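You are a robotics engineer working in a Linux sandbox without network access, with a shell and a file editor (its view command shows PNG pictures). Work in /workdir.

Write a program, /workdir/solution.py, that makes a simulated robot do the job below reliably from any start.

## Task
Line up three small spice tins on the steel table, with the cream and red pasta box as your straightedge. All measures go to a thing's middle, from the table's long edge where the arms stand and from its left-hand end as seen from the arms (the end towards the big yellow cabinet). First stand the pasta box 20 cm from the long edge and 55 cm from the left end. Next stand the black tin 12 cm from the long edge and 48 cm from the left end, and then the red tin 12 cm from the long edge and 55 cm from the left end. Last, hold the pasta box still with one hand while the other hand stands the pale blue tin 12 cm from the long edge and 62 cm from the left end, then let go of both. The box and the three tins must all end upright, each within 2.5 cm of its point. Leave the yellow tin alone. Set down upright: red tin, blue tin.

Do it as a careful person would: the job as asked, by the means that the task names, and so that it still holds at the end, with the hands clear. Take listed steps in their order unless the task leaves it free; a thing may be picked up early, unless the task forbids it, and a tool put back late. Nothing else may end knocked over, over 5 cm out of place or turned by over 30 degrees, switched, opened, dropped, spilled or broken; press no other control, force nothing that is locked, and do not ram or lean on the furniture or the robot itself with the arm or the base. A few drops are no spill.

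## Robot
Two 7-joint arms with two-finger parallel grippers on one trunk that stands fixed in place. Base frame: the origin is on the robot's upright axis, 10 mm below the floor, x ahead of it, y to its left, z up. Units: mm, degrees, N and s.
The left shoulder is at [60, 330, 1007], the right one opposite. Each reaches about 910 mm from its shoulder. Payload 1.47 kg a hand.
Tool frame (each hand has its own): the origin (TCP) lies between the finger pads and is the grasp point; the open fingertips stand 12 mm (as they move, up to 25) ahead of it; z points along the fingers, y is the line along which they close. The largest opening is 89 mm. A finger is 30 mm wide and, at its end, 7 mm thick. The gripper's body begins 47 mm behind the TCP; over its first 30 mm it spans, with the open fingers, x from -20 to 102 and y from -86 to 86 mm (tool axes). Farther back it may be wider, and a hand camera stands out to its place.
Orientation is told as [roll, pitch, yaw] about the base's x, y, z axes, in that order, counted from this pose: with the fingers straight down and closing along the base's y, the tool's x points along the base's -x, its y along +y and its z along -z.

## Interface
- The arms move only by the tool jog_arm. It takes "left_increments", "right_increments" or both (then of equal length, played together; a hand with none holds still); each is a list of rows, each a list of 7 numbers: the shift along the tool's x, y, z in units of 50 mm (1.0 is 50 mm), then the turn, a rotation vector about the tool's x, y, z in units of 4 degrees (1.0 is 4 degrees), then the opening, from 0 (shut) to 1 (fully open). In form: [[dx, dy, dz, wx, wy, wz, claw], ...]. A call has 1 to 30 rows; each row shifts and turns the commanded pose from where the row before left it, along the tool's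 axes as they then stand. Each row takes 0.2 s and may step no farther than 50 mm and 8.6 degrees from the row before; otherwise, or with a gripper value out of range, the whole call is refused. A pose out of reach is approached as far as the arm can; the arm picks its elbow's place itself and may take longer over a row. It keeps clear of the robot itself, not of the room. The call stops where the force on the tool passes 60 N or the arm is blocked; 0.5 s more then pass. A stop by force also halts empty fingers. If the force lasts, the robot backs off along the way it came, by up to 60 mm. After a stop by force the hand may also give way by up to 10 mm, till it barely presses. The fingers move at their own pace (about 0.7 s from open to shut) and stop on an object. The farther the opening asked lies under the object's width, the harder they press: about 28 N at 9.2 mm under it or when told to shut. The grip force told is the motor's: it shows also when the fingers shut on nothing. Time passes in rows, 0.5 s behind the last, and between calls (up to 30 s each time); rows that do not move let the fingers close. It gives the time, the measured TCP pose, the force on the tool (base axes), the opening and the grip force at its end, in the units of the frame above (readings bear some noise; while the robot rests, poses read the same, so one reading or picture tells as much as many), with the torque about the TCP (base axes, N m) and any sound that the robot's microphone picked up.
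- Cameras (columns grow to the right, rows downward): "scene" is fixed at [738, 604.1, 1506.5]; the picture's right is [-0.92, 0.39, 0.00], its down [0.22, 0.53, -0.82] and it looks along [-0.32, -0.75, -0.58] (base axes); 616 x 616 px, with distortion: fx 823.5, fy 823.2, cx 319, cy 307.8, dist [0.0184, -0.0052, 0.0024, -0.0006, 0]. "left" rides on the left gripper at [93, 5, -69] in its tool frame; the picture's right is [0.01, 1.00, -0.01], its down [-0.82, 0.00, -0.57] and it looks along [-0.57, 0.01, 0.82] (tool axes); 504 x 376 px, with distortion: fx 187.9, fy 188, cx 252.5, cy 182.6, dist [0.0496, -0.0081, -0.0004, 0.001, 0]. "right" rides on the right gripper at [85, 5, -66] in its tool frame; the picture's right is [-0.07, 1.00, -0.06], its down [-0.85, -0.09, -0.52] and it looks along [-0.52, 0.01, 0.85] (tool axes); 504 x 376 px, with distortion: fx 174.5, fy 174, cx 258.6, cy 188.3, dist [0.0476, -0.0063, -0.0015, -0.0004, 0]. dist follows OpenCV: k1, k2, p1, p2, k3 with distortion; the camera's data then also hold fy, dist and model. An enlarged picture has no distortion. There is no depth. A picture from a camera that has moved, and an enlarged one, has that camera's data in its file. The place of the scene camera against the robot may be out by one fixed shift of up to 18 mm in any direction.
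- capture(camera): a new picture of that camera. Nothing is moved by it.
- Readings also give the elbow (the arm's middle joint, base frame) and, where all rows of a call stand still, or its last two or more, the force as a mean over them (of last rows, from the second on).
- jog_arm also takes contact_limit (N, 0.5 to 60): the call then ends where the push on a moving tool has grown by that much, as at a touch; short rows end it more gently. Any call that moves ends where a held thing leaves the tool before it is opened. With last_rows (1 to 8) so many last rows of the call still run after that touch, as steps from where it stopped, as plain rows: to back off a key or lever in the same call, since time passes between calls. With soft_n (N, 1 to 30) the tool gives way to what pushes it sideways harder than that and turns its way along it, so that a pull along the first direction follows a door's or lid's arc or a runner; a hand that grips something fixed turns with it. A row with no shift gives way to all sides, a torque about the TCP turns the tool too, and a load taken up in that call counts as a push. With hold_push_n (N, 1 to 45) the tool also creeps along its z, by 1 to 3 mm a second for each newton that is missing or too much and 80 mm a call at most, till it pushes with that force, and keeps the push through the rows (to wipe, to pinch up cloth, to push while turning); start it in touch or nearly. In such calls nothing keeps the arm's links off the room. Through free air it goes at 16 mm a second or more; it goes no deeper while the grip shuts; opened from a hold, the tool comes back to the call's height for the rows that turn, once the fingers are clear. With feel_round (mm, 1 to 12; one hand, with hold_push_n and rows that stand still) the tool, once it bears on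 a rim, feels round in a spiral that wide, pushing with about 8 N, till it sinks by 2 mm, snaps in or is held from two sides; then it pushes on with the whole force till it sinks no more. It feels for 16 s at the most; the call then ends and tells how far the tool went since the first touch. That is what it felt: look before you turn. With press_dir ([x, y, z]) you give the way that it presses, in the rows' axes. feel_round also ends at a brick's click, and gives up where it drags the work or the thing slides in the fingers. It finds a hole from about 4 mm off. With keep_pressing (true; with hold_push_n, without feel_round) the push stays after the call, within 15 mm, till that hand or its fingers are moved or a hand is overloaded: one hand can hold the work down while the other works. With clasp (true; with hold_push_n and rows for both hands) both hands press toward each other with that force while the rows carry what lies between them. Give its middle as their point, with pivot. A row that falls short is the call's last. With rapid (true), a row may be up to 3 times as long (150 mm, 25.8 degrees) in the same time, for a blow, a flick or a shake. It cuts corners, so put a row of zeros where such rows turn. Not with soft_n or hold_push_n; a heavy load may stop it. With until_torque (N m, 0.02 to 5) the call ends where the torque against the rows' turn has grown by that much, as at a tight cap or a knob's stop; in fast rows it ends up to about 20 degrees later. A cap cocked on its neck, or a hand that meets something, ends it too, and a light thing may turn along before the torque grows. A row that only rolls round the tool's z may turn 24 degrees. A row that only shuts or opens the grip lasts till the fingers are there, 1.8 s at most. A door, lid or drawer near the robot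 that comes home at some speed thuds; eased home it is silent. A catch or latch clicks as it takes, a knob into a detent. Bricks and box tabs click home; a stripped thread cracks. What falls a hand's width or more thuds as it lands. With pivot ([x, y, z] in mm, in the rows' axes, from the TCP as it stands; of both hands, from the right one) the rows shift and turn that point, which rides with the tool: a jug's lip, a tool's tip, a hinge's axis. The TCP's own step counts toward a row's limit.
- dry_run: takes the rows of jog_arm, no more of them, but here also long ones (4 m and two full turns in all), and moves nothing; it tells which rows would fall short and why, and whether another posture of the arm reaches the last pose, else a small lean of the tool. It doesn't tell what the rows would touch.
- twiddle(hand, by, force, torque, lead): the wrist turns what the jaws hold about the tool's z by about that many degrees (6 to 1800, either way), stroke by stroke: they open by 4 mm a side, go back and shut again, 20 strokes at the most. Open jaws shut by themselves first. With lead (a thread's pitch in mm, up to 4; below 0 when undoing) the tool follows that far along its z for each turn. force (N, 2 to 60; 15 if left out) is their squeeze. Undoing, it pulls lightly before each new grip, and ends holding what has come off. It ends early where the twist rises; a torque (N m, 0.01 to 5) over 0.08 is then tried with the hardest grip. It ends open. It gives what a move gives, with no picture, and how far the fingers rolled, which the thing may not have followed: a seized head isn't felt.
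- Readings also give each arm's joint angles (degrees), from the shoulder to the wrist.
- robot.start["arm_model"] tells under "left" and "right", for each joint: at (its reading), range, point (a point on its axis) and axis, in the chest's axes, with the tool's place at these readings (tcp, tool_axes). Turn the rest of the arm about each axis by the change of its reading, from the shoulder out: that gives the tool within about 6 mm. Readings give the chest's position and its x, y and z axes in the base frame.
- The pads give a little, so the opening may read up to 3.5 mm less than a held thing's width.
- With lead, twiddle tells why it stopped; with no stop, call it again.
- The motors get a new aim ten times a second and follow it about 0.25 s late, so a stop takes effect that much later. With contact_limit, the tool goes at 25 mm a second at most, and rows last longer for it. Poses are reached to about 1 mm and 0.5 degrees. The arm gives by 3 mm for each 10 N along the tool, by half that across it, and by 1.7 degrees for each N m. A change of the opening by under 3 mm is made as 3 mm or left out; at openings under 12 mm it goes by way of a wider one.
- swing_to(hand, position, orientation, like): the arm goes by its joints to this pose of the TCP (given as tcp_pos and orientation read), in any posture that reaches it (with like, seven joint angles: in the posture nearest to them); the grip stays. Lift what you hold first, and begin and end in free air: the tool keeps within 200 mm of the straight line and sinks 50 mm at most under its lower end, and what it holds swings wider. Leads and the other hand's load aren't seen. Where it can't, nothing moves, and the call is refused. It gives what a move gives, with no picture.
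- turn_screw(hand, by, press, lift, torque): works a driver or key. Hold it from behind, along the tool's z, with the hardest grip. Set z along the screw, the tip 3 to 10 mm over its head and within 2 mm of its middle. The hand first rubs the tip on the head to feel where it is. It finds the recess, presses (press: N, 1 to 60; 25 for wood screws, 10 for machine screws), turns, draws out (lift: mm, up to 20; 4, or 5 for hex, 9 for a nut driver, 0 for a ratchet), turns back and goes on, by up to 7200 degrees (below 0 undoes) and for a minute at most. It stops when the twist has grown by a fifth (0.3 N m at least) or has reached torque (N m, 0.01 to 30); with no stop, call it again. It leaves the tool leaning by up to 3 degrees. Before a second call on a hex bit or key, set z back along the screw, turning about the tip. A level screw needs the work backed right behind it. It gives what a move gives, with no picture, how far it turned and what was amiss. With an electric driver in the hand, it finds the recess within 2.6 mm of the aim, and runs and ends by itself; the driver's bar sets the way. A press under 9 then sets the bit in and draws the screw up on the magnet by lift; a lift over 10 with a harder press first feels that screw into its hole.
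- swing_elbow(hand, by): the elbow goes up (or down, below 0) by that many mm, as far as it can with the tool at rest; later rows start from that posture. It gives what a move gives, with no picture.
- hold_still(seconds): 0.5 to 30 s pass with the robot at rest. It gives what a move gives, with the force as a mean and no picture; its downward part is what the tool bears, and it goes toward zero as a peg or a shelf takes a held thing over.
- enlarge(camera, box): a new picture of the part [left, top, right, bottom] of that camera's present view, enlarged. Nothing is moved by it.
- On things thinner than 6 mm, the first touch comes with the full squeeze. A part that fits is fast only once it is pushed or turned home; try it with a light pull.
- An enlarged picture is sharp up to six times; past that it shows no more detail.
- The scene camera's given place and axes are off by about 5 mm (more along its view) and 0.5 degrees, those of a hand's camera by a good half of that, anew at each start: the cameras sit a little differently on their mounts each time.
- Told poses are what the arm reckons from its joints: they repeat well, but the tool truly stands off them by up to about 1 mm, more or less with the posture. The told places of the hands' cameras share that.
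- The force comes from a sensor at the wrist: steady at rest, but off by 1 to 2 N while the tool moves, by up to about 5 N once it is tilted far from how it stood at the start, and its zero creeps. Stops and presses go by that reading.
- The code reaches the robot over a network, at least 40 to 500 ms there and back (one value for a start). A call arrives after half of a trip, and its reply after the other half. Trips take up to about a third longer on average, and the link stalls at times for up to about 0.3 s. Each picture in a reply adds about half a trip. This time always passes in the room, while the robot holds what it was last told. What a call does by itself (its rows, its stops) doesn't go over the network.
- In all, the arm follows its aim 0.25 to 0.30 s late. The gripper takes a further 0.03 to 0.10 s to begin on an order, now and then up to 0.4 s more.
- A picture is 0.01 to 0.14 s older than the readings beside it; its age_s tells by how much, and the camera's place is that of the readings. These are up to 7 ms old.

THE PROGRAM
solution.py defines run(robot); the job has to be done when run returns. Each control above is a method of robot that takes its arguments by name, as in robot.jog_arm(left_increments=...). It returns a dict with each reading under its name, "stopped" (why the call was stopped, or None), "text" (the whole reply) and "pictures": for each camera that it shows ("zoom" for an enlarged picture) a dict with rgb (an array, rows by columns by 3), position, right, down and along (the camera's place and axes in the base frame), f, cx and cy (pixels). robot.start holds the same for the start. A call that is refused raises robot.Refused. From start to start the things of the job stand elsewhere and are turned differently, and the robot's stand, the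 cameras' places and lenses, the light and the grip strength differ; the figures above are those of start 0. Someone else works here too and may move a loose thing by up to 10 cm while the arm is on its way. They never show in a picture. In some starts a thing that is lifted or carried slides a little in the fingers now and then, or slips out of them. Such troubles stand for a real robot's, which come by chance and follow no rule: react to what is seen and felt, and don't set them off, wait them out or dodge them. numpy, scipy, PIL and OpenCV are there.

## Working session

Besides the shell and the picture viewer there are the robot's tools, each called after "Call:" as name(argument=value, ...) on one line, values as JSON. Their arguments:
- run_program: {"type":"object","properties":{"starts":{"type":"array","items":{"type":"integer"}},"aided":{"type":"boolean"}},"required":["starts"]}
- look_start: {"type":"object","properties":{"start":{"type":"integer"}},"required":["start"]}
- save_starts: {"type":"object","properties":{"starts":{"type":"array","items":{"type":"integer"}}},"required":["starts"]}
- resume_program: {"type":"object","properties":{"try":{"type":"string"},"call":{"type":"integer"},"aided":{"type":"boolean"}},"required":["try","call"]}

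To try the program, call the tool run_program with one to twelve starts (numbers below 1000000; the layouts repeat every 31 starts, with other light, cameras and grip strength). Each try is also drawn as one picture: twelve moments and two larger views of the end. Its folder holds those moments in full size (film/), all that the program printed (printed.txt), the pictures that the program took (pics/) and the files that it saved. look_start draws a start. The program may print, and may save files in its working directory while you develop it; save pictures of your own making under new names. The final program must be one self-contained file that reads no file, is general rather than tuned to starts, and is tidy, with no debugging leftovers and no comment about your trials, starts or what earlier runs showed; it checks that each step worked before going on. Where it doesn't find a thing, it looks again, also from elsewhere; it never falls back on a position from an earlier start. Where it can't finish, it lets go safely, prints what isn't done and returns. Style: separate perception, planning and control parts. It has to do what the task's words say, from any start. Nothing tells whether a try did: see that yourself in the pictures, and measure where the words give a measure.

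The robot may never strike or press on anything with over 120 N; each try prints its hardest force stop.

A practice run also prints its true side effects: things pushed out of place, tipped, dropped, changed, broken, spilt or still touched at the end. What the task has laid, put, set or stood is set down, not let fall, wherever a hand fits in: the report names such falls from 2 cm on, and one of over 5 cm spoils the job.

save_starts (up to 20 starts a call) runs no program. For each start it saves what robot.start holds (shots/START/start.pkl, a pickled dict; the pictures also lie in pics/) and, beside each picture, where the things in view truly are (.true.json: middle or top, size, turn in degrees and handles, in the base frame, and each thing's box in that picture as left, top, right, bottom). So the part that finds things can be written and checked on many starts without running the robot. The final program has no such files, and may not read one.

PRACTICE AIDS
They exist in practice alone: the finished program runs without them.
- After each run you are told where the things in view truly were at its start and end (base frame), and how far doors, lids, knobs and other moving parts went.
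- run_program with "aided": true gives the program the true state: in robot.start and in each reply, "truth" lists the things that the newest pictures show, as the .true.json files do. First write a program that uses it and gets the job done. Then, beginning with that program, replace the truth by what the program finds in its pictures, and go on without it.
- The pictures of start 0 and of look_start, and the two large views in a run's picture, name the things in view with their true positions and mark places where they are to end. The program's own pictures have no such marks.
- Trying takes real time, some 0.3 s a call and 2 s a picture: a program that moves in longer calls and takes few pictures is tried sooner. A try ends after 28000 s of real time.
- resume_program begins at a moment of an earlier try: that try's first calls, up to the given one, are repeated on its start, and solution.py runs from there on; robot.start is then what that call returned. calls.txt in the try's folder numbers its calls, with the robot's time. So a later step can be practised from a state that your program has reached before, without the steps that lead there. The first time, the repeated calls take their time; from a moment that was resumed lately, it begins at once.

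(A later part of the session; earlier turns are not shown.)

View /workdir/dev/m0.png

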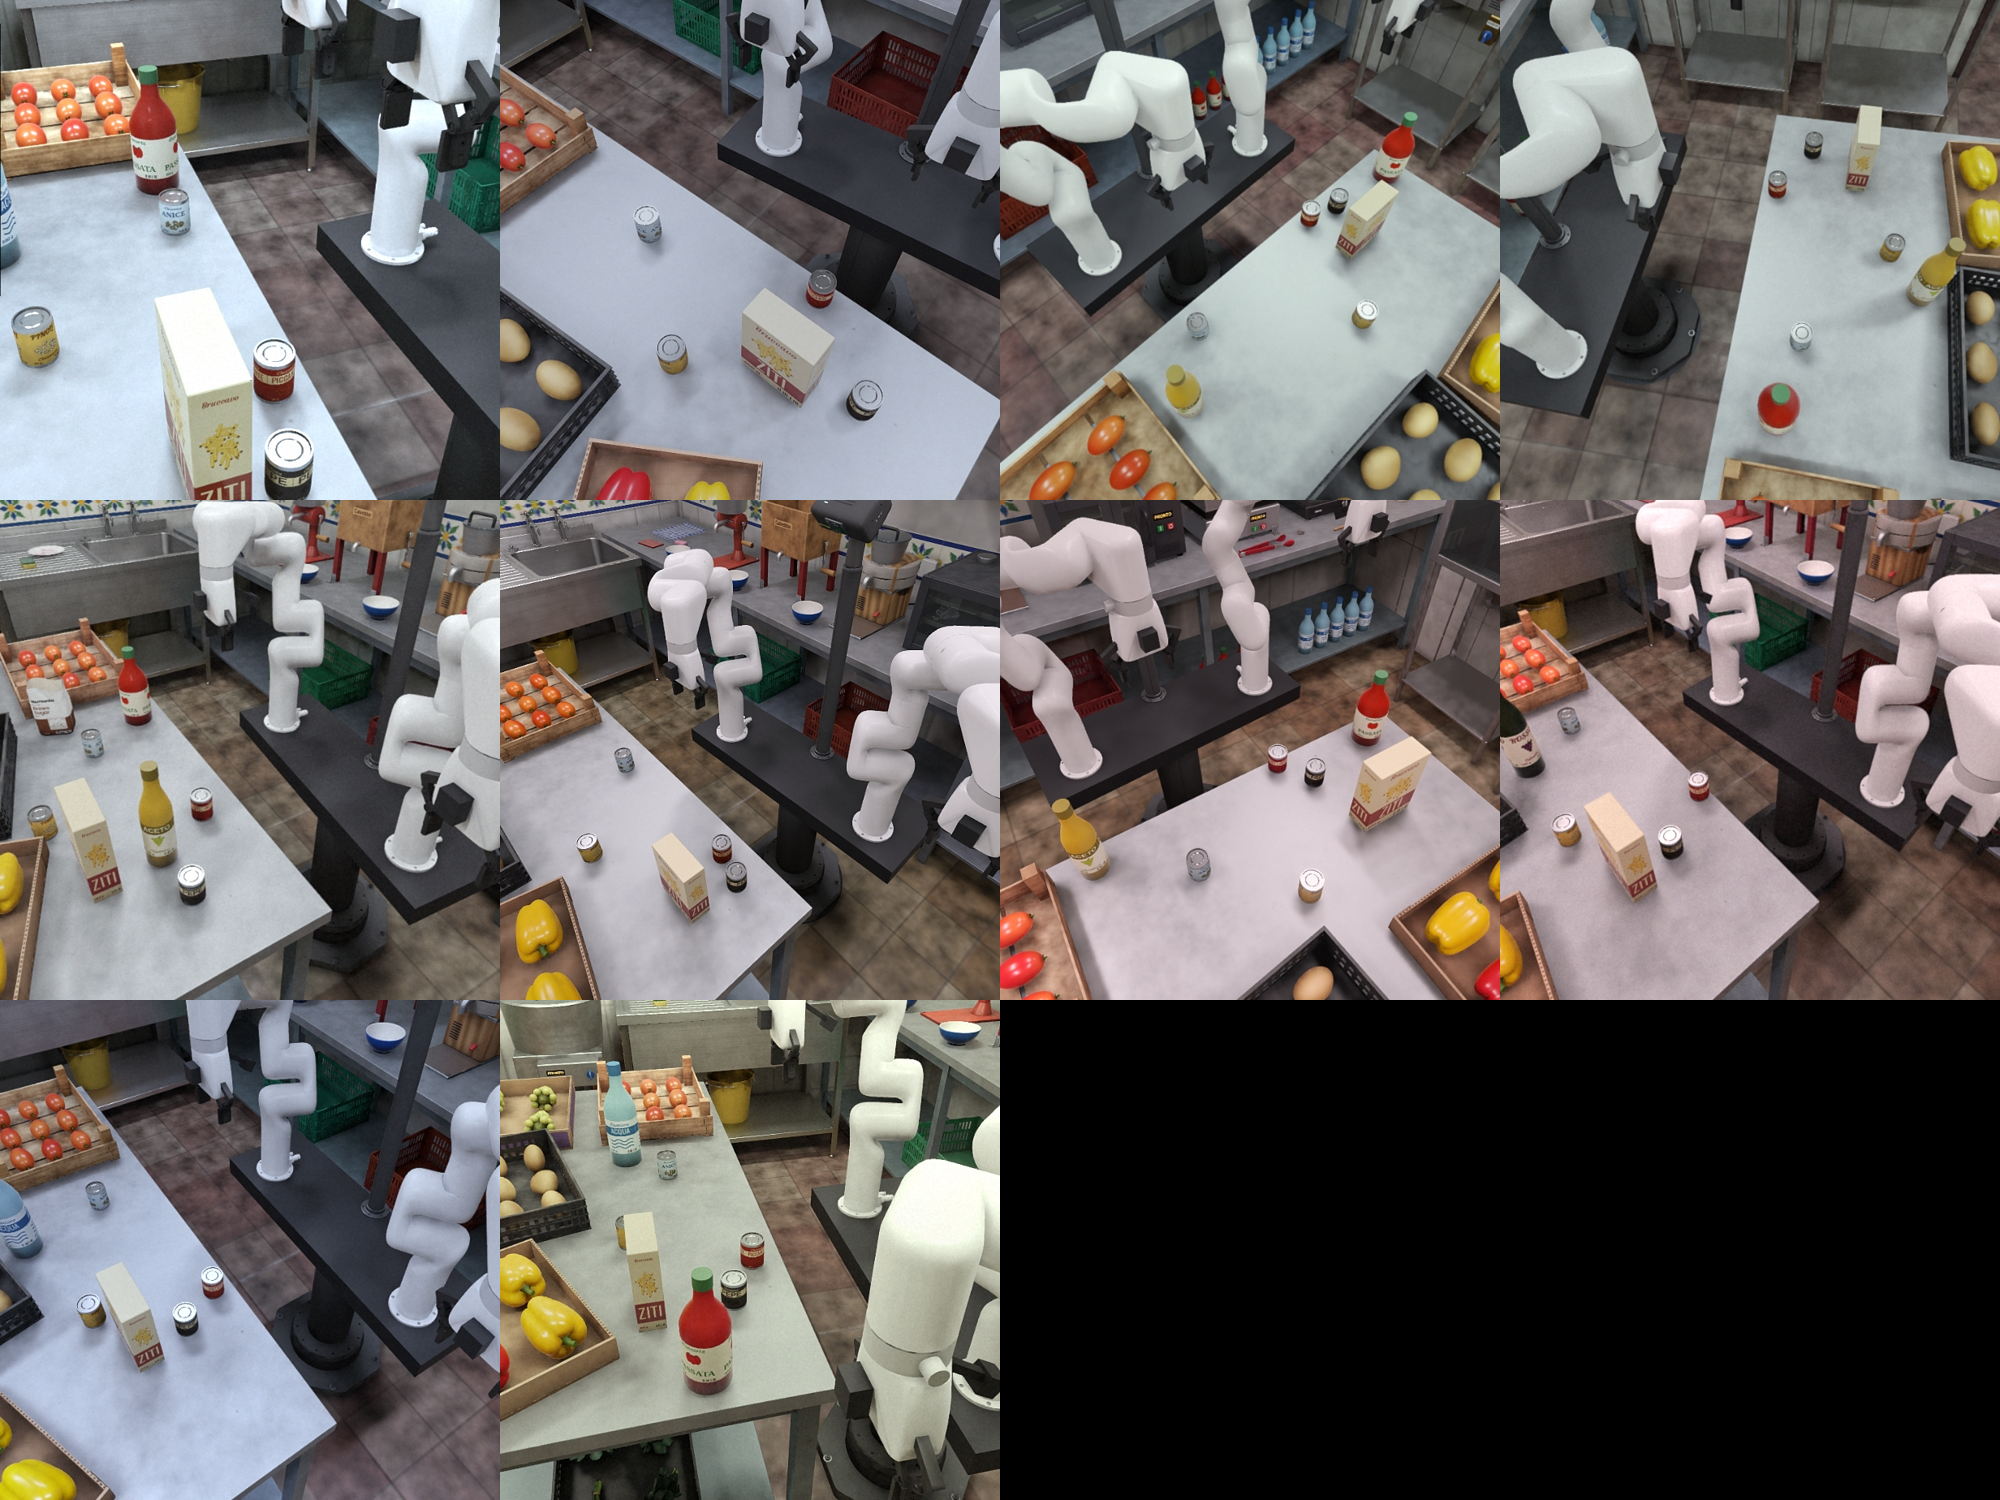

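View /workdir/dev/m1.png

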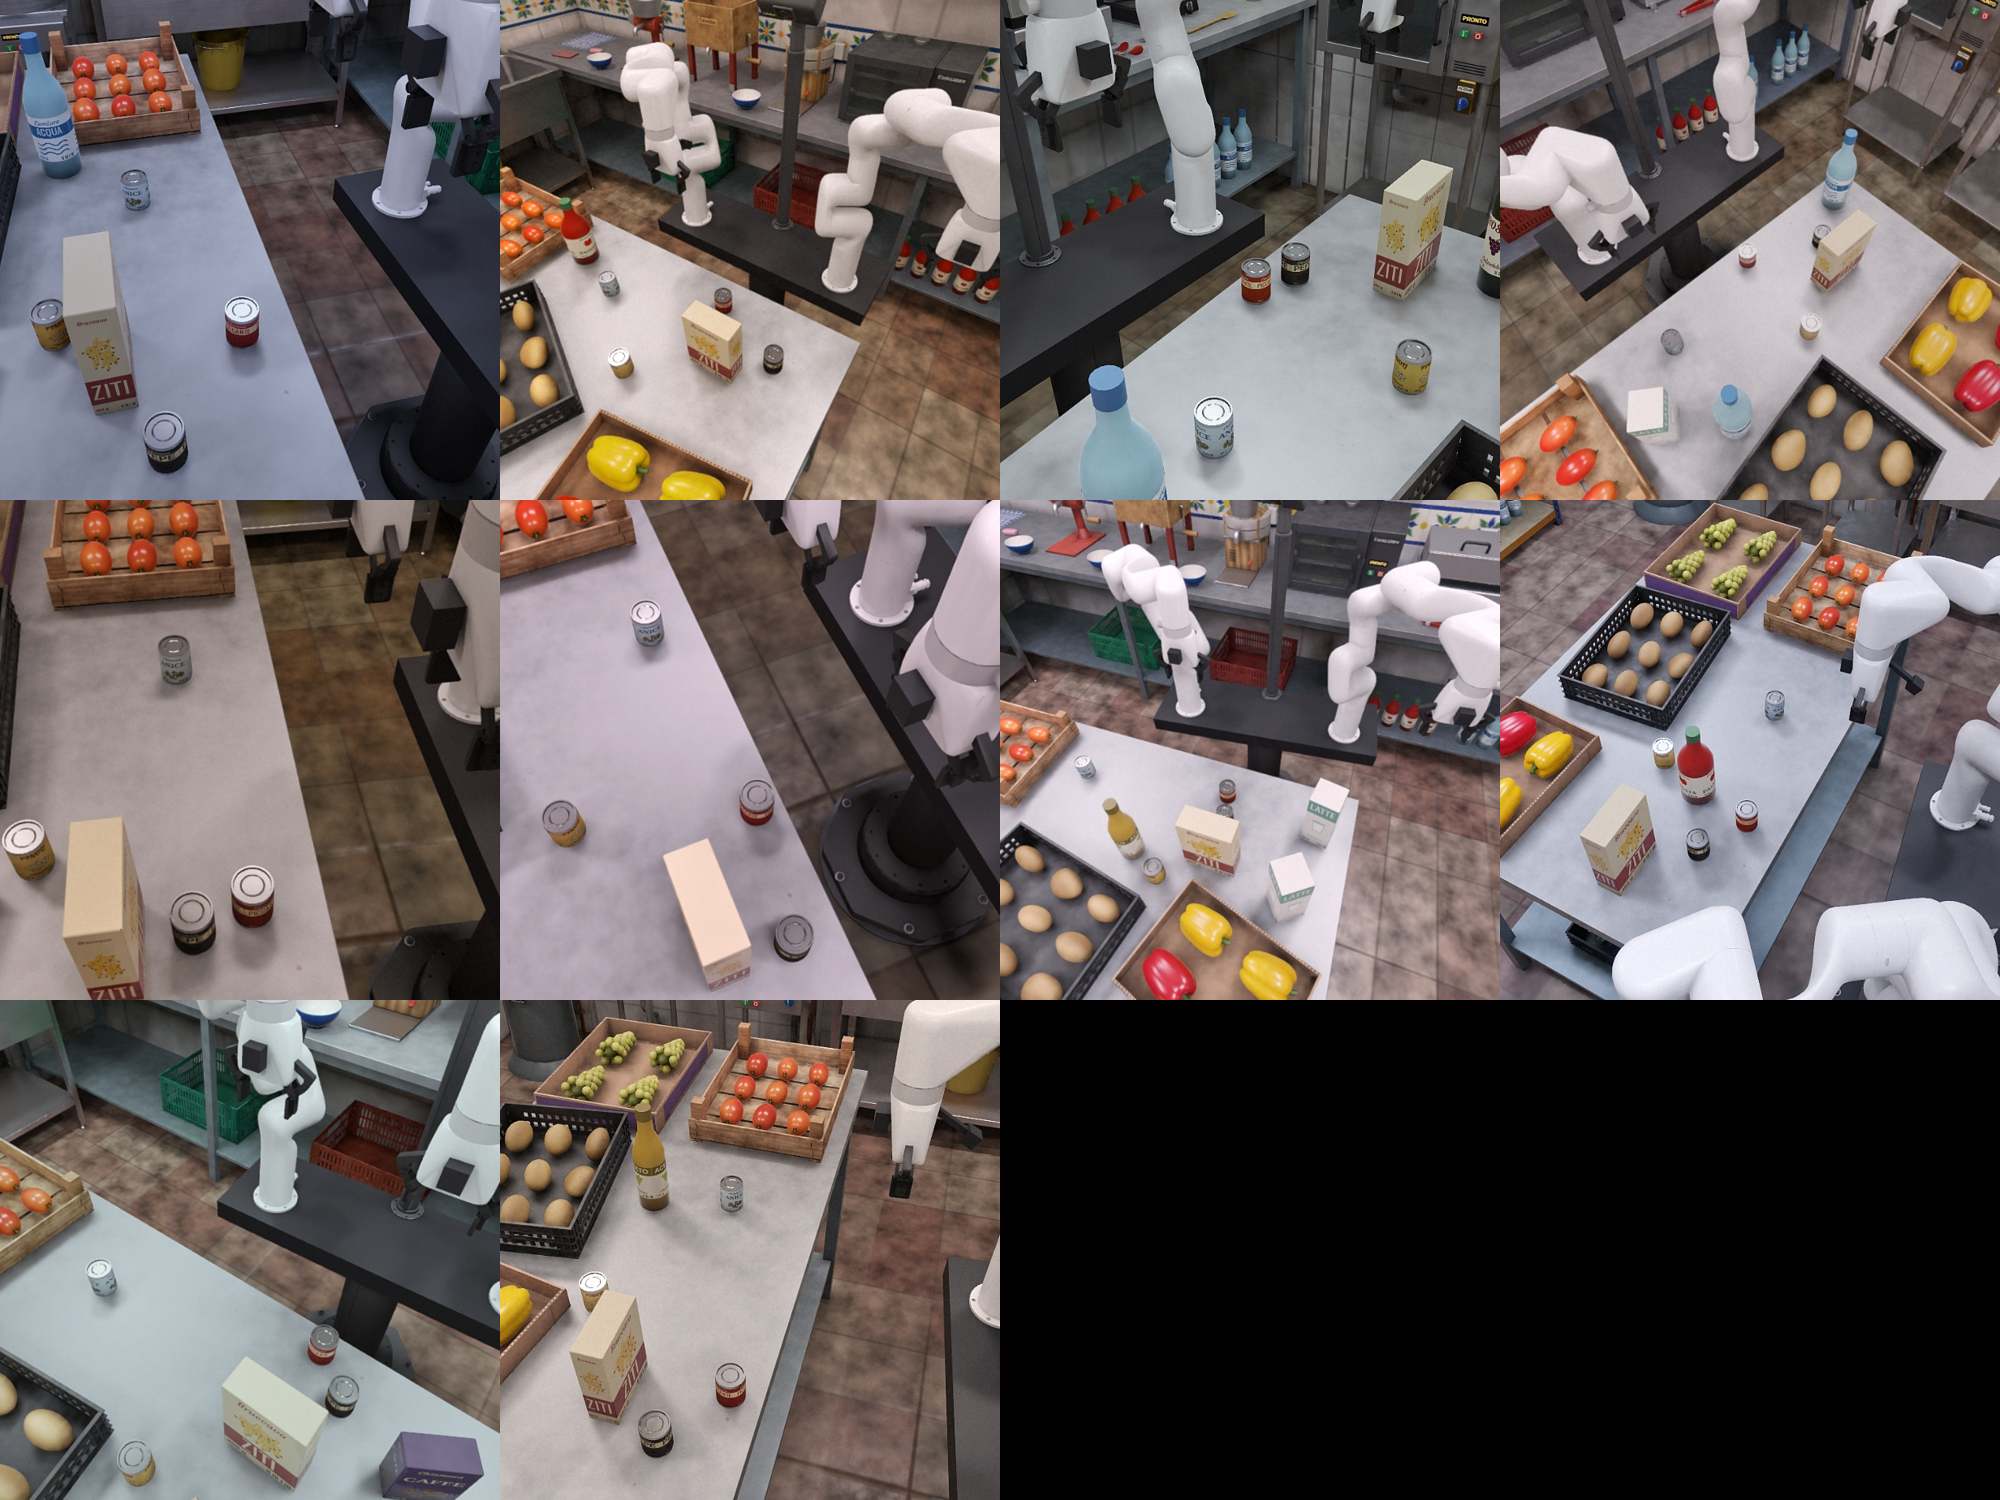

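```bash
cd /workdir && python3 - <<'E'
import pickle,numpy as np
from scipy.spatial.transform import Rotation as Ro
R0=np.diag([-1.,1,-1])
np.set_printoptions(precision=2,suppress=True,linewidth=200)
for s in range(20):
    d=pickle.load(open(f'shots/{s}/start.pkl','rb'))
    o=[]
    for h in('left','right'):
        R=Ro.from_euler('xyz',d[h+'_orientation'],degrees=True).as_matrix()@R0
        p=d['pictures'][h]
        o+= [(R.T@(p['position']-d[h+'_tcp_pos'])).round(),R.T@p['along'],p['f']]
    print(s,*o,p['rgb'].shape,np.round(d['left_joint angles']),d['arm_model']['left']['point'][0],d['chest position'])
E
cat > dev/base.py <<'E'
import numpy as np, pickle
from scipy.spatial.transform import Rotation as Ro
R0=np.diag([-1.,1,-1])
class B:
    def __init__(s,robot): s.r=robot; s.st=robot.start
    def pose(s,h):
        return np.array(s.st[h+'_tcp_pos'],float), Ro.from_euler('xyz',s.st[h+'_orientation'],degrees=True).as_matrix()@R0
    def rows(s,h,p,R,claw,n=None):
        p0,Ra=s.pose(h)
        w=Ro.from_matrix(Ra.T@R).as_rotvec()
        n=n or int(max(1,np.ceil(np.linalg.norm(p-p0)/40),np.ceil(np.degrees(np.linalg.norm(w))/8)))
        out=[]
        for i in range(n):
            Ri=Ra@Ro.from_rotvec(w*i/n).as_matrix()
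            out.append([*(Ri.T@(p-p0)/n/50),*(np.degrees(w)/n/4),claw])
        return [[float(x) for x in r] for r in out]
    def go(s,h,p,R,claw=1.,**k):
        r=s.rows(h,np.array(p,float),R,claw)
        s.st=s.r.jog_arm(**{h+'_increments':r},**k)
        print(h,'go',p,'->',s.st[h+'_tcp_pos'],s.st[h+'_orientation'],s.st[h+'_joint angles'],s.st[h+'_elbow'],s.st['stopped'],s.st['t'],list(s.st.get('pictures',{})))
        return s.st
    def swing(s,h,p,R,**k):
        o=Ro.from_matrix(R@R0).as_euler('xyz',degrees=True)
        try:
            s.st=s.r.swing_to(hand=h,position=[float(x) for x in p],orientation=[float(x) for x in o],**k)
        except s.r.Refused as e:
            print('refused',e); return
        print(h,'swing',p,'->',s.st[h+'_tcp_pos'],s.st[h+'_orientation'],s.st[h+'_joint angles'],s.st[h+'_elbow'],s.st['stopped'],s.st['t'])
def rot(yaw,lean=0):
    # yaw: heading of the tool's +x (camera side); lean>0: fingers swing to the camera side
    return Ro.from_euler('z',yaw-180,degrees=True).as_matrix()@R0@Ro.from_euler('y',lean,degrees=True).as_matrix()
E
cat dev/base.py > solution.py; cat >> solution.py <<'E'
def run(robot):
    b=B(robot)
    print([m for m in dir(robot) if not m.startswith('_')])
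    st=b.go('left',[372,200,1330],rot(180)); print(st['text']); print(st.keys())
    b.go('right',[344,-186,1330],rot(180))
    d=robot.dry_run(left_increments=b.rows('left',np.array([640,-150,1080.]),rot(180),1)); print(d)
    d=robot.dry_run(left_increments=b.rows('left',np.array([500,100,1080.]),rot(180),1)); print(d)
    d=robot.dry_run(left_increments=b.rows('left',np.array([500,300,1200.]),rot(120),1)); print(d)
    b.swing('left',[520,250,1310],rot(0,35))
    b.swing('right',[520,-250,1310],rot(0,35))
    for h in('left','right'):
        c=robot.capture(camera=h); print(c['text'],c.keys())
    for box in([0,0,504,376],[100,50,400,280],[200,100,300,200]):
        c=robot.enlarge(camera='left',box=box); z=c['pictures']['zoom']; print(c['text'],{k:(v if k!='rgb' else v.shape) for k,v in z.items()})
    # right camera looks at the left hand
    b.swing('left',[450,200,1280],rot(0,0))
    b.swing('right',[450,-130,1290],rot(90,125))
    for yaw,claw in((0,1.),(-90,1.),(-90,.6),(-90,0.),(0,.6),(90,.6)):
        b.go('left',[450,200,1280],rot(yaw,0),claw)
        b.go('left',[450,200,1280],rot(yaw,0),claw)
        robot.enlarge(camera='right',box=[150,70,370,290])
E
```

```text
0 [ 93.   5. -70.] [-0.57  0.01  0.82] 187.9 [ 84.   5. -66.] [-0.52  0.02  0.85] 174.5 (376, 504, 3) [  50.  -10.  -13.   82.   -2.  109. -144.] [60.0, 330.0, 0.0] [0.1, 0.1, 1007.0]
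1 [ 86.  -5. -68.] [-0.55  0.01  0.83] 173.0 [ 86.   5. -64.] [-0.45  0.05  0.89] 205.2 (376, 504, 3) [  67.  -22.  -26.  105.   -9.   94. -138.] [60.0, 330.0, 0.0] [-0.1, -0.1, 1006.9]
2 [ 91.  -4. -65.] [-0.58 -0.04  0.82] 172.3 [ 86.  -0. -66.] [-0.55 -0.06  0.84] 191.9 (376, 504, 3) [-38. -14.  -3. 103.  -1.  91. 138.] [60.0, 330.0, 0.0] [0.2, -0.1, 1007.1]
3 [ 94.   4. -69.] [-0.54 -0.06  0.84] 196.1 [ 84.   5. -63.] [-0.52  0.05  0.85] 174.6 (376, 504, 3) [-38. -13.  -6. 101.  -1.  92. 136.] [60.0, 330.0, 0.0] [0.1, 0.0, 1006.9]
4 [ 90.   5. -69.] [-0.57 -0.05  0.82] 207.2 [ 95.   5. -69.] [-0.45 -0.04  0.89] 174.0 (376, 504, 3) [-41. -11.  -4.  94.  -1.  98. 135.] [60.0, 330.0, 0.0] [-0.2, -0.1, 1006.9]
5 [ 88.  -3. -64.] [-0.53 -0.06  0.84] 221.4 [ 95.   4. -70.] [-0.44 -0.03  0.9 ] 178.2 (376, 504, 3) [-36. -10.  -5.  91.  -1.  99. 139.] [60.0, 330.0, 0.0] [-0.0, 0.1, 1007.0]
6 [ 88.  -6. -64.] [-0.46  0.02  0.89] 166.1 [ 84.   2. -66.] [-0.58  0.03  0.81] 202.5 (376, 504, 3) [-50. -24.   6.  92.   3. 112. 137.] [60.0, 330.0, 0.0] [0.0, -0.0, 1007.0]
7 [ 88.  -4. -66.] [-0.58 -0.    0.81] 175.7 [ 95.   3. -68.] [-0.47 -0.02  0.88] 178.8 (376, 504, 3) [-45. -15.   8. 108.   2.  87. 142.] [60.0, 330.0, 0.0] [0.2, 0.0, 1007.0]
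8 [ 90.  -3. -69.] [-0.52 -0.05  0.85] 194.2 [ 90.  -0. -68.] [-0.44  0.04  0.9 ] 201.0 (376, 504, 3) [-35. -10.  -6.  91.  -1. 100. 139.] [60.0, 330.0, 0.0] [-0.1, 0.1, 1007.1]
9 [ 92.  -2. -70.] [-0.54 -0.04  0.84] 216.6 [ 91.   5. -63.] [-0.54  0.04  0.84] 184.6 (376, 504, 3) [-22.   9. -19.  81.   3.  90. 140.] [60.0, 330.0, 0.0] [0.2, 0.0, 1007.0]
10 [ 86.   1. -67.] [-0.58  0.01  0.82] 189.9 [ 91.   2. -69.] [-0.54 -0.03  0.84] 183.5 (376, 504, 3) [  51.  -14.  -14.   86.   -4.  108. -144.] [60.0, 330.0, 0.0] [-0.1, 0.1, 1007.1]
11 [ 90.   6. -69.] [-0.56 -0.01  0.83] 216.8 [ 87.   4. -69.] [-0.44 -0.06  0.89] 182.7 (376, 504, 3) [-31. -11. -14.  93.  -3.  98. 135.] [60.0, 330.0, 0.0] [-0.0, 0.1, 1007.0]
12 [ 90.   1. -67.] [-0.52 -0.06  0.85] 197.6 [ 85.   1. -63.] [-0.54 -0.01  0.84] 163.0 (376, 504, 3) [-48. -13.   6. 100.   1.  93. 138.] [60.0, 330.0, 0.0] [-0.0, 0.1, 1007.2]
13 [ 90.   1. -68.] [-0.49  0.01  0.87] 170.4 [ 87.  -5. -64.] [-0.58 -0.04  0.82] 167.4 (376, 504, 3) [-34.  -7.   1.  82.   0. 106. 147.] [60.0, 330.0, 0.0] [-0.1, 0.0, 1007.1]
14 [ 94.   6. -68.] [-0.52 -0.06  0.85] 192.3 [ 90.   6. -66.] [-0.49  0.04  0.87] 173.3 (376, 504, 3) [  80.  -20.  -35.   85.  -12.  110. -137.] [60.0, 330.0, 0.0] [-0.0, -0.0, 1007.0]
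15 [ 94.  -3. -70.] [-0.51  0.01  0.86] 175.7 [ 87.   3. -68.] [-0.47  0.07  0.88] 175.5 (376, 504, 3) [  61.  -20.  -22.   96.   -8.  103. -141.] [60.0, 330.0, 0.0] [-0.1, -0.0, 1007.1]
16 [ 93.   5. -69.] [-0.5   0.06  0.86] 226.1 [ 90.   3. -64.] [-0.57  0.02  0.82] 195.9 (376, 504, 3) [-46. -13.  15.  98.   3.  95. 149.] [60.0, 330.0, 0.0] [-0.0, -0.2, 1007.0]
17 [ 88.  -2. -69.] [-0.48  0.04  0.88] 178.1 [ 91.  -2. -69.] [-0.57  0.05  0.82] 182.7 (376, 504, 3) [-50.  -9.  16.  85.   2. 104. 146.] [60.0, 330.0, 0.0] [-0.1, -0.0, 1006.9]
18 [ 96.  -5. -69.] [-0.53 -0.06  0.85] 149.8 [ 87.  -1. -67.] [-0.47  0.01  0.88] 196.6 (376, 504, 3) [  58.  -16.  -19.   97.   -5.   99. -141.] [60.0, 330.0, 0.0] [-0.1, -0.1, 1007.1]
19 [ 90.  -4. -69.] [-0.48 -0.05  0.88] 162.9 [ 88.  -0. -64.] [-0.53  0.01  0.85] 190.7 (376, 504, 3) [-47. -15.   8. 109.   2.  86. 140.] [60.0, 330.0, 0.0] [-0.0, 0.0, 1007.0]
```

Call:
run_program(starts=[0])

```text
start 0: the program ran to its end; ended at 36 s after 32 calls; force stops 0; side effects: none; picture: runs/002_start0/film.png
truly, at the start (base frame, mm): pasta box middle [617.0, 168.0, 1008.0], turned 87.0 degrees; sorting table edge top [563.0, -302.0, 910.0], turned 87.0 degrees; pepper tin middle [545.0, 215.0, 941.0], turned 106.0 degrees; chilli powder tin middle [505.0, 84.0, 941.0], turned 77.0 degrees; aniseed tin middle [513.0, -307.0, 941.0], turned -78.0 degrees; passata bottle middle [502.0, -458.0, 1020.0], turned -123.0 degrees
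truly, at the end (base frame, mm): pasta box middle [617.0, 168.0, 1008.0], turned 87.0 degrees; sorting table edge top [563.0, -302.0, 910.0], turned 87.0 degrees; pepper tin middle [545.0, 215.0, 941.0], turned 106.0 degrees; chilli powder tin middle [505.0, 84.0, 941.0], turned 77.0 degrees; aniseed tin middle [513.0, -307.0, 941.0], turned -78.0 degrees; passata bottle middle [502.0, -458.0, 1020.0], turned -123.0 degrees; water bottle middle [797.0, -330.0, 1040.0], turned 136.0 degrees
 244.6, 1420.9]), 'right': array([-0.0024, -0.9999,  0.0102]), 'down': array([-0.9999,  0.0024, -0.0106]), 'along': array([ 0.0105, -0.0102, -0.9999]), 'f': 313.1, 'cx': 256.3, 'cy': 215.9, 'age_s': 0.048, 'rgb': (376, 504, 3)}
3.79 times; it has an f, cx and cy of its own {'position': array([ 556.4,  244.6, 1420.9]), 'right': array([-0.0025, -0.9999,  0.0102]), 'down': array([-0.9999,  0.0024, -0.0106]), 'along': array([ 0.0105, -0.0102, -0.9999]), 'f': 713.0, 'cx': 261.5, 'cy': 310.3, 'age_s': 0.041, 'rgb': (376, 504, 3)}
left swing [450, 200, 1280] -> [449.9, 200.1, 1279.4] [0.1, 0.1, 179.9] [5.2, 3.2, 14.2, 58.8, -0.8, 117.9, 18.9] [126.1, 311.1, 1296.9] None 14.8
refused it found no way there; nothing moved
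left go [450, 200, 1280] -> [449.9, 199.9, 1280.6] [0.0, -0.1, 179.9] [5.4, 3.9, 14.3, 57.7, -1.0, 118.6, 19.1] [128.9, 310.1, 1296.1] None 15.9 []
left go [450, 200, 1280] -> [450.0, 200.0, 1279.6] [0.0, -0.1, 179.9] [5.4, 3.7, 14.3, 58.2, -1.0, 118.4, 19.1] [128.1, 311.0, 1295.9] None 16.9 []
left go [450, 200, 1280] -> [450.1, 200.0, 1279.8] [0.0, -0.1, 90.1] [3.3, 3.6, 16.6, 58.3, -1.3, 118.3, -70.6] [128.1, 311.0, 1295.9] None 20.3 []
left go [450, 200, 1280] -> [450.1, 199.9, 1279.8] [0.0, -0.1, 90.2] [3.3, 3.6, 16.6, 58.3, -1.3, 118.3, -70.5] [128.1, 311.0, 1295.9] None 21.2 []
left go [450, 200, 1280] -> [450.0, 200.0, 1280.7] [0.0, -0.1, 90.2] [3.4, 3.9, 16.6, 57.8, -1.4, 118.6, -70.4] [128.9, 311.1, 1295.8] None 23.1 []
left go [450, 200, 1280] -> [450.0, 200.2, 1279.9] [-0.5, 0.1, 89.8] [3.1, 2.9, 16.5, 59.3, -1.0, 117.5, -71.1] [123.9, 311.8, 1296.9] None 24.0 []
left go [450, 200, 1280] -> [449.9, 200.2, 1279.9] [0.3, 0.2, 90.0] [3.2, 3.9, 16.6, 57.9, -1.0, 118.6, -70.7] [129.1, 311.0, 1296.1] None 25.8 []
left go [450, 200, 1280] -> [450.0, 200.1, 1279.8] [0.1, -0.3, 90.0] [3.5, 3.8, 16.7, 58.0, -1.6, 118.6, -70.6] [129.1, 311.0, 1296.1] None 26.8 []
left go [450, 200, 1280] -> [450.5, 199.8, 1279.5] [0.1, -0.1, -179.8] [6.1, 3.6, 13.5, 58.3, -0.8, 118.2, 19.3] [128.0, 311.1, 1296.0] None 30.1 []
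left go [450, 200, 1280] -> [449.6, 200.2, 1280.9] [0.2, 0.0, -179.9] [6.0, 3.5, 13.5, 58.2, -0.8, 118.4, 19.2] [126.8, 311.0, 1296.0] None 31.1 []
left go [450, 200, 1280] -> [449.3, 200.0, 1279.5] [0.2, -0.1, -90.2] [8.4, 3.0, 10.8, 59.1, -0.6, 117.8, 108.7] [125.0, 309.9, 1297.0] None 34.6 []
left go [450, 200, 1280] -> [450.5, 200.1, 1279.3] [0.1, -0.1, -90.3] [8.4, 3.3, 10.8, 58.7, -0.7, 117.9, 108.6] [126.1, 310.0, 1297.1] None 35.5 []
```

```bash
cd /workdir && ls runs/002_start0 runs/002_start0/pics; head -c 6000 runs/002_start0/printed.txt | cut -c1-700
```

```text
runs/002_start0:
calls.txt
film
film.png
pics
printed.txt
solution.py

runs/002_start0/pics:
000_left.json
000_left.png
000_right.json
000_right.png
000_scene.json
000_scene.png
009_left.json
009_left.png
010_right.json
010_right.png
011_zoom.json
011_zoom.png
012_zoom.json
012_zoom.png
014_zoom.json
014_zoom.png
019_zoom.json
019_zoom.png
023_zoom.json
023_zoom.png
026_zoom.json
026_zoom.png
030_zoom.json
030_zoom.png
034_zoom.json
034_zoom.png
037_zoom.json
037_zoom.png
['Refused', 'start']
left go [372, 200, 1330] -> [371.8, 200.2, 1330.3] [-0.1, -0.1, 0.0] [44.4, -1.9, -20.6, 52.9, -0.8, 128.8, -156.6] [100.9, 316.2, 1300.8] None 1.3 []
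t: 1.3
left_tcp_pos: [371.8, 200.2, 1330.3]
left_orientation: [-0.1, -0.1, 0.0]
left_contact_force: [0.0, -0.1, -0.2]
left_wrist_torque: [0.02, 0.0, -0.01]
left_width: 88.9
left_grasp_force: 0.1
left_joint angles: [44.4, -1.9, -20.6, 52.9, -0.8, 128.8, -156.6]
left_elbow: [100.9, 316.2, 1300.8]
right_tcp_pos: [344.2, -186.3, 1215.4]
right_orientation: [-0.1, 0.1, 0.1]
right_contact_force: [0.1, 0.0, -0.2]
right_wrist_torque: [0.0, 0.0, 0.0]
right_width: 88.9
right_grasp_force: 0.2
right_joint angles: [70.2, -27.8, -27.0, 97.3, -12.9, 107.5, -138.1]
right_elbow: [50.1, -427.9, 1287.9]
left joints allow a turn about the tool's z of: [10.0, -330.0]
chest position: [0.1, 0.1, 1007.0]
chest axes: [[1.0, 0.0, -0.0001], [0.0, 1.0, 0.0], [0.0001, 0.0, 1.0]]
dict_keys(['stopped', 'text', 't', 'left_tcp_pos', 'left_orientation', 'left_contact_force', 'left_wrist_torque', 'left_width', 'left_grasp_force', 'left_joint angles', 'left_elbow', 'right_tcp_pos', 'right_orientation', 'right_contact_force', 'right_wrist_torque', 'right_width', 'right_grasp_force', 'right_joint angles', 'right_elbow', "left joints allow a turn about the tool's z of", 'chest position', 'chest axes', 'pictures'])
right go [344, -186, 1330] -> [343.7, -186.1, 1330.7] [0.1, 0.0, 0.1] [70.0, -7.6, -34.7, 57.4, -5.5, 128.7, -148.1] [88.9, -335.9, 1303.0] None 2.7 []
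{'stopped': None, 'text': 'left hand would fall short: row 8, 9, 10, 11, 12, 13 (row 8: the arm is stretched; short by 30.0 mm and 0.0 degrees; no clear posture reaches the last pose from here)', 'left hand would fall short': 'row 8, 9, 10, 11, 12, 13 (row 8: the arm is stretched; short by 30.0 mm and 0.0 degrees; no clear posture reaches the last pose from here)', 'pictures': {}}
{'stopped': None, 'text': 'every row is in reach', 'every row is in reach': '', 'pictures': {}}
{'stopped': None, 'text': 'left hand would fall short: row 8 (row 8: joint 7 at its end (1 is at the shoulder); short by 24.0 mm and 7.0 degrees; another posture of the arm reaches the last pose)', 'left hand would fall short': 'row 8 (row 8: joint 7 at its end (1 is at the shoulder); short by 24.0 mm and 7.0 degrees; another posture of the arm reaches the last pose)', 'pictures': {}}
left swing [520, 250, 1310] -> [519.9, 249.7, 1310.5] [-0.1, 35.0, 179.8] [1.1, -18.8, 8.8, 92.6, -3.2, 71.5, 10.3] [15.0, 323.1, 1301.0] None 7.5
right swing [520, -250, 1310] -> [519.7, -250.1, 1309.6] [-0.1, 34.9, 179.8] [0.0, -18.8, 9.7, 92.6, -2.8, 71.6, 10.3] [15.1, -321.1, 1301.1] None 11.5
taken dict_keys(['stopped', 'text', 'taken', 'pictures'])
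taken dict_keys(['stopped', 'text', 'taken', 'pictures'])
1.04 times; it has an f, cx and cy of its own {'position': array([ 556.4,  244.6, 1420.9]), 'right': array([-0.0024, -0.9999,  0.0102]), 'down': array([-0.9999,  0.0024, -0.0106]), 'along': array([ 0.0105, -0.0102, -0.9999]), 'f': 195.5, 'cx': 253.3, 'cy': 182.8, 'age_s': 0.026, 'rgb': (376, 504, 3)}
1.67 times; it has an f, cx and cy of its own {'position': array([ 556.4,  244.6, 1420.9]), 'right': array([-0.0024, -0.9999,  0.0102]), 'down': array([-0.9999,  0.0024, -0.0106]), 'along': array([ 0.0105, -0.0102, -0.9999]), 'f': 313.1, 'cx': 256.3, 'cy': 215.9, 'age_s': 0.048, 'rgb': (376, 504, 3)}
3.79 times; it has an f, cx and cy of its own {'position': array([ 556.4,  244.6, 1420.9]), 'right': array([-0.0025, -0.9999,  0.0102]), 'down': array([-0.9999,  0.0024, -0.0106]), 'along': array([ 0.0105, -0.0102, -0.9999]), 'f': 713.0, 'cx': 261.5, 'cy': 310.3, 'age_s': 0.041, 'rgb': (376, 504, 3)}
left swing [450, 200, 1280] -> [449.9, 200.1, 1279.4] [0.1, 0.1, 179.9] [5.2, 3.2, 14.2, 58.8, -0.8, 117.9, 18.9] [126.1, 311.1, 1296.9] None 14.8
refused it found no way there; nothing moved
left go [450, 200, 1280] -> [449.9, 199.9, 1280.6] [0.0, -0.1, 179.9] [5.4, 3.9, 14.3, 57.7, -1.0, 118.6, 19.1] [128.9, 310.1, 1296.1] None 15.9 []
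left go [450, 200, 1280] -> [450.0, 200.0, 1279.6] [0.0, -0.1, 179.9] [5.4, 3.7, 14.3, 58.2, -1.0, 118.4, 19.1] [128.1, 311.0, 1295.9] None 16.9 []
left go [450, 200, 1280] -> [450.1, 200.0, 1279.8] [0.0, -0.1, 90.1] [3.3, 3.6, 16.6, 58.3, -1.3, 118.3, -70.6] [128.1, 311.0, 1295.9] None 20.3 []
left go [450, 200, 1280] -> [450.1, 199.9, 1279.8] [0.0, -0.1, 90.2] [3.3, 3.6, 16.6, 58.3, -1.3, 118.3, -70.5] [128.1, 311.0, 1295.9] None 21.2 []
left go [450, 200, 1280] -> [450.0, 200.0, 1280.7] [0.0, -0.1, 90.2] [3.4, 3.9, 16.6, 57.8, -1.4, 118.6, -70.4] [128.9, 311.1, 1295.8] None 23.1 []
left go [450, 200, 1280] -> [450.0, 200.2, 1279.9] [-0.5, 0.1, 89.8] [3.1, 2.9, 16.5, 59.3, -1.0, 117.5, -71.1] [123.9, 311.8, 1296.9] None 24.0 []
left go [450, 200, 1280] -> [449.9, 200.2, 1279.9] [0.3, 0.2, 90.0] [3.2, 3.9, 16.6, 57.9, -1.0, 118.6, -70.7] [129.1, 311.0, 1296.1] None 25.8 []
left go [450, 200, 1280] -> [450.0, 200.1, 1279.8] [0.1, -0.3, 90.0] [3.5, 3.8, 16.7, 58.0, -1.6, 118.6, -70.6] [129.1, 311.0, 1296.1] None 26.8 []
left go [450, 200, 1280] -> [450.5, 199.8, 1279.5] [0.1, -0.1, -179.8] [6.1, 3.6, 13.5, 58.3, -0.8, 118.2, 19.3] [128.0, 311.1, 1296.0] None 30.1 []
left go [450, 200, 1280] -> [449.6, 200.2, 1280.9] [0.2, 0.0, -179.9] [6.0, 3.5, 13.5, 58.2, -0.8, 118.4, 19.2] [126.8, 311.0, 1296.0] None 31.1 []
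left go [450, 200, 1280] -> [449.3, 200.0, 1279.5] [0.2, -0.1, -90.2] [8.4, 3.0, 10.8, 59.1, -0.6, 117.8, 108.7] [125.0, 309.9, 1297.0] None 34.6 []
left go [450, 200, 1280] -> [450.5, 200.1, 1279.3] [0.1, -0.1, -90.3] [8.4, 3.3, 10.8, 58.7, -0.7, 117.9, 108.6] [126.1, 310.0, 1297.1] None 35.5 []
```

```bash
cd /workdir && cat > dev/mont.py <<'E'
import sys
from PIL import Image
def mont(files,out,cols=3,scale=1):
    ims=[Image.open(f).convert('RGB') if isinstance(f,str) else Image.fromarray(f) for f in files]
    ims=[i.resize((int(i.width*scale),int(i.height*scale)),Image.LANCZOS) if scale!=1 else i for i in ims]
    w=max(i.width for i in ims);h=max(i.height for i in ims)
    m=Image.new('RGB',(w*cols,h*((len(ims)+cols-1)//cols)))
    for k,i in enumerate(ims): m.paste(i,((k%cols)*w,(k//cols)*h))
    m.save(out)
if __name__=='__main__':
    mont(sys.argv[4:],sys.argv[1],int(sys.argv[2]),float(sys.argv[3]))
E
P=runs/002_start0/pics; python3 dev/mont.py dev/v.png 2 1.3 $P/009_left.png $P/010_right.png $P/012_zoom.png $P/014_zoom.png
```

```text
(no output)
```

View /workdir/dev/v.png

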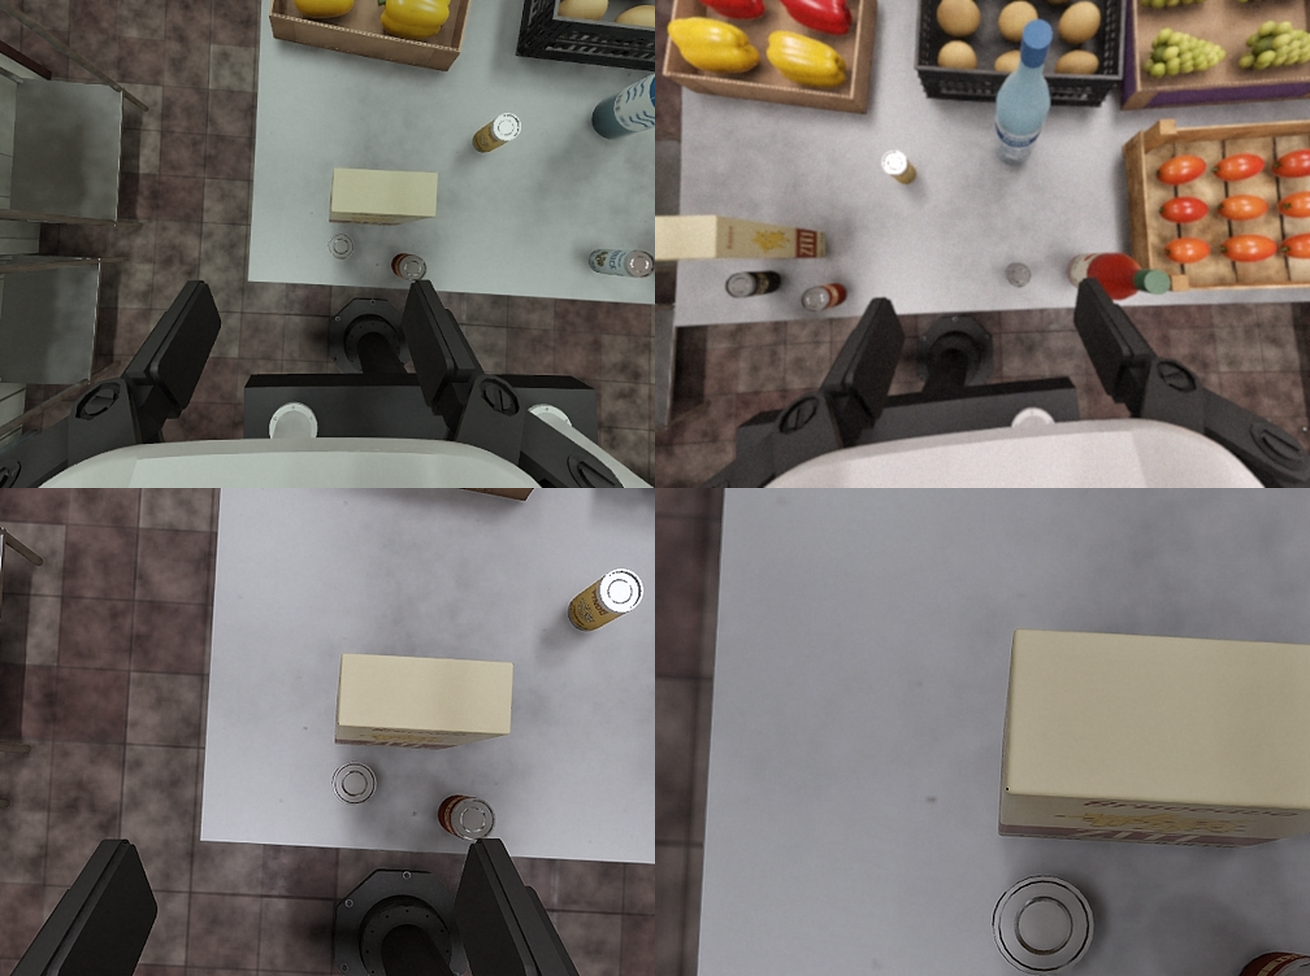

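```bash
cd /workdir && cat > dev/exp_survey.py <<'E'
def path_rows(b,h,way,claw,n):
    p0,Ra=b.pose(h); out=[]
    a,c=np.array(way[0],float),np.array(way[1],float)
    for i in range(1,n+1):
        q=a+(c-a)*i/n; R=rot(q[3],q[4])
        out.append([float(x) for x in [*(Ra.T@(q[:3]-p0)/50),*(Ro.from_matrix(Ra.T@R).as_rotvec(degrees=True)/4),claw]])
        p0,Ra=q[:3],R
    return out
def run(robot):
    b=B(robot)
    cur={h:[*b.st[h+'_tcp_pos'],180*np.sign(b.st[h+'_joint angles'][6]),0] for h in('left','right')}
    def both(l,r):
        t={'left':l,'right':r}
        n=int(max(max(np.linalg.norm(np.subtract(t[h][:3],cur[h][:3]))/40,np.linalg.norm(np.subtract(t[h][3:],cur[h][3:]))/7.5) for h in t))+1
        b.st=robot.jog_arm(**{h+'_increments':path_rows(b,h,(cur[h],t[h]),1.,n) for h in t})
        cur.update(t)
        for h in t: print(h,t[h],b.st[h+'_tcp_pos'],b.st[h+'_orientation'],b.st[h+'_joint angles'],b.st[h+'_elbow'],b.st['stopped'])
    both([*cur['left'][:2],1290,cur['left'][3],0],[*cur['right'][:2],1290,cur['right'][3],0])
    for l,r in (((380,150),(380,-480)),((620,120),(620,-480)),((620,420),(620,-180)),((380,460),(380,-160))):
        both([*l,1290,0,35],[*r,1290,0,35])
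        robot.capture(camera='left');robot.capture(camera='right')
    cam=robot.start['pictures']['scene']
    if abs(cam['position'][1]-880.5)<1:
        b.go('left',[330,600,1290],rot(0,35))
        p=np.array([330,-100,1150.]); d=p+[-20,-40,90]-cam['position']; d/=np.linalg.norm(d)
        z=np.array([0,0,-1.]); z-=d*(z@d); z/=np.linalg.norm(z)
        s=np.cross(d,z)
        c=p-110*z-cam['position']; u=cam['cx']+cam['f']*(c@cam['right'])/(c@cam['along']); v=cam['cy']+cam['f']*(c@cam['down'])/(c@cam['along'])
        for x,claw in((s,1.),(s,.62),(s,0.),(-d,1.)):
            R=np.stack([x,np.cross(z,x),z],1)
            b.go('right',p,R,claw);b.go('right',p,R,claw)
            r=robot.enlarge(camera='scene',box=[int(u-95),int(v-105),int(u+95),int(v+85)])
            pickle.dump((b.st,r['pictures']['zoom']),open(f'grip_{claw}_{int(x@s>.5)}.pkl','wb'))
E
cat dev/base.py dev/exp_survey.py > solution.py
```

```text
(no output)
```

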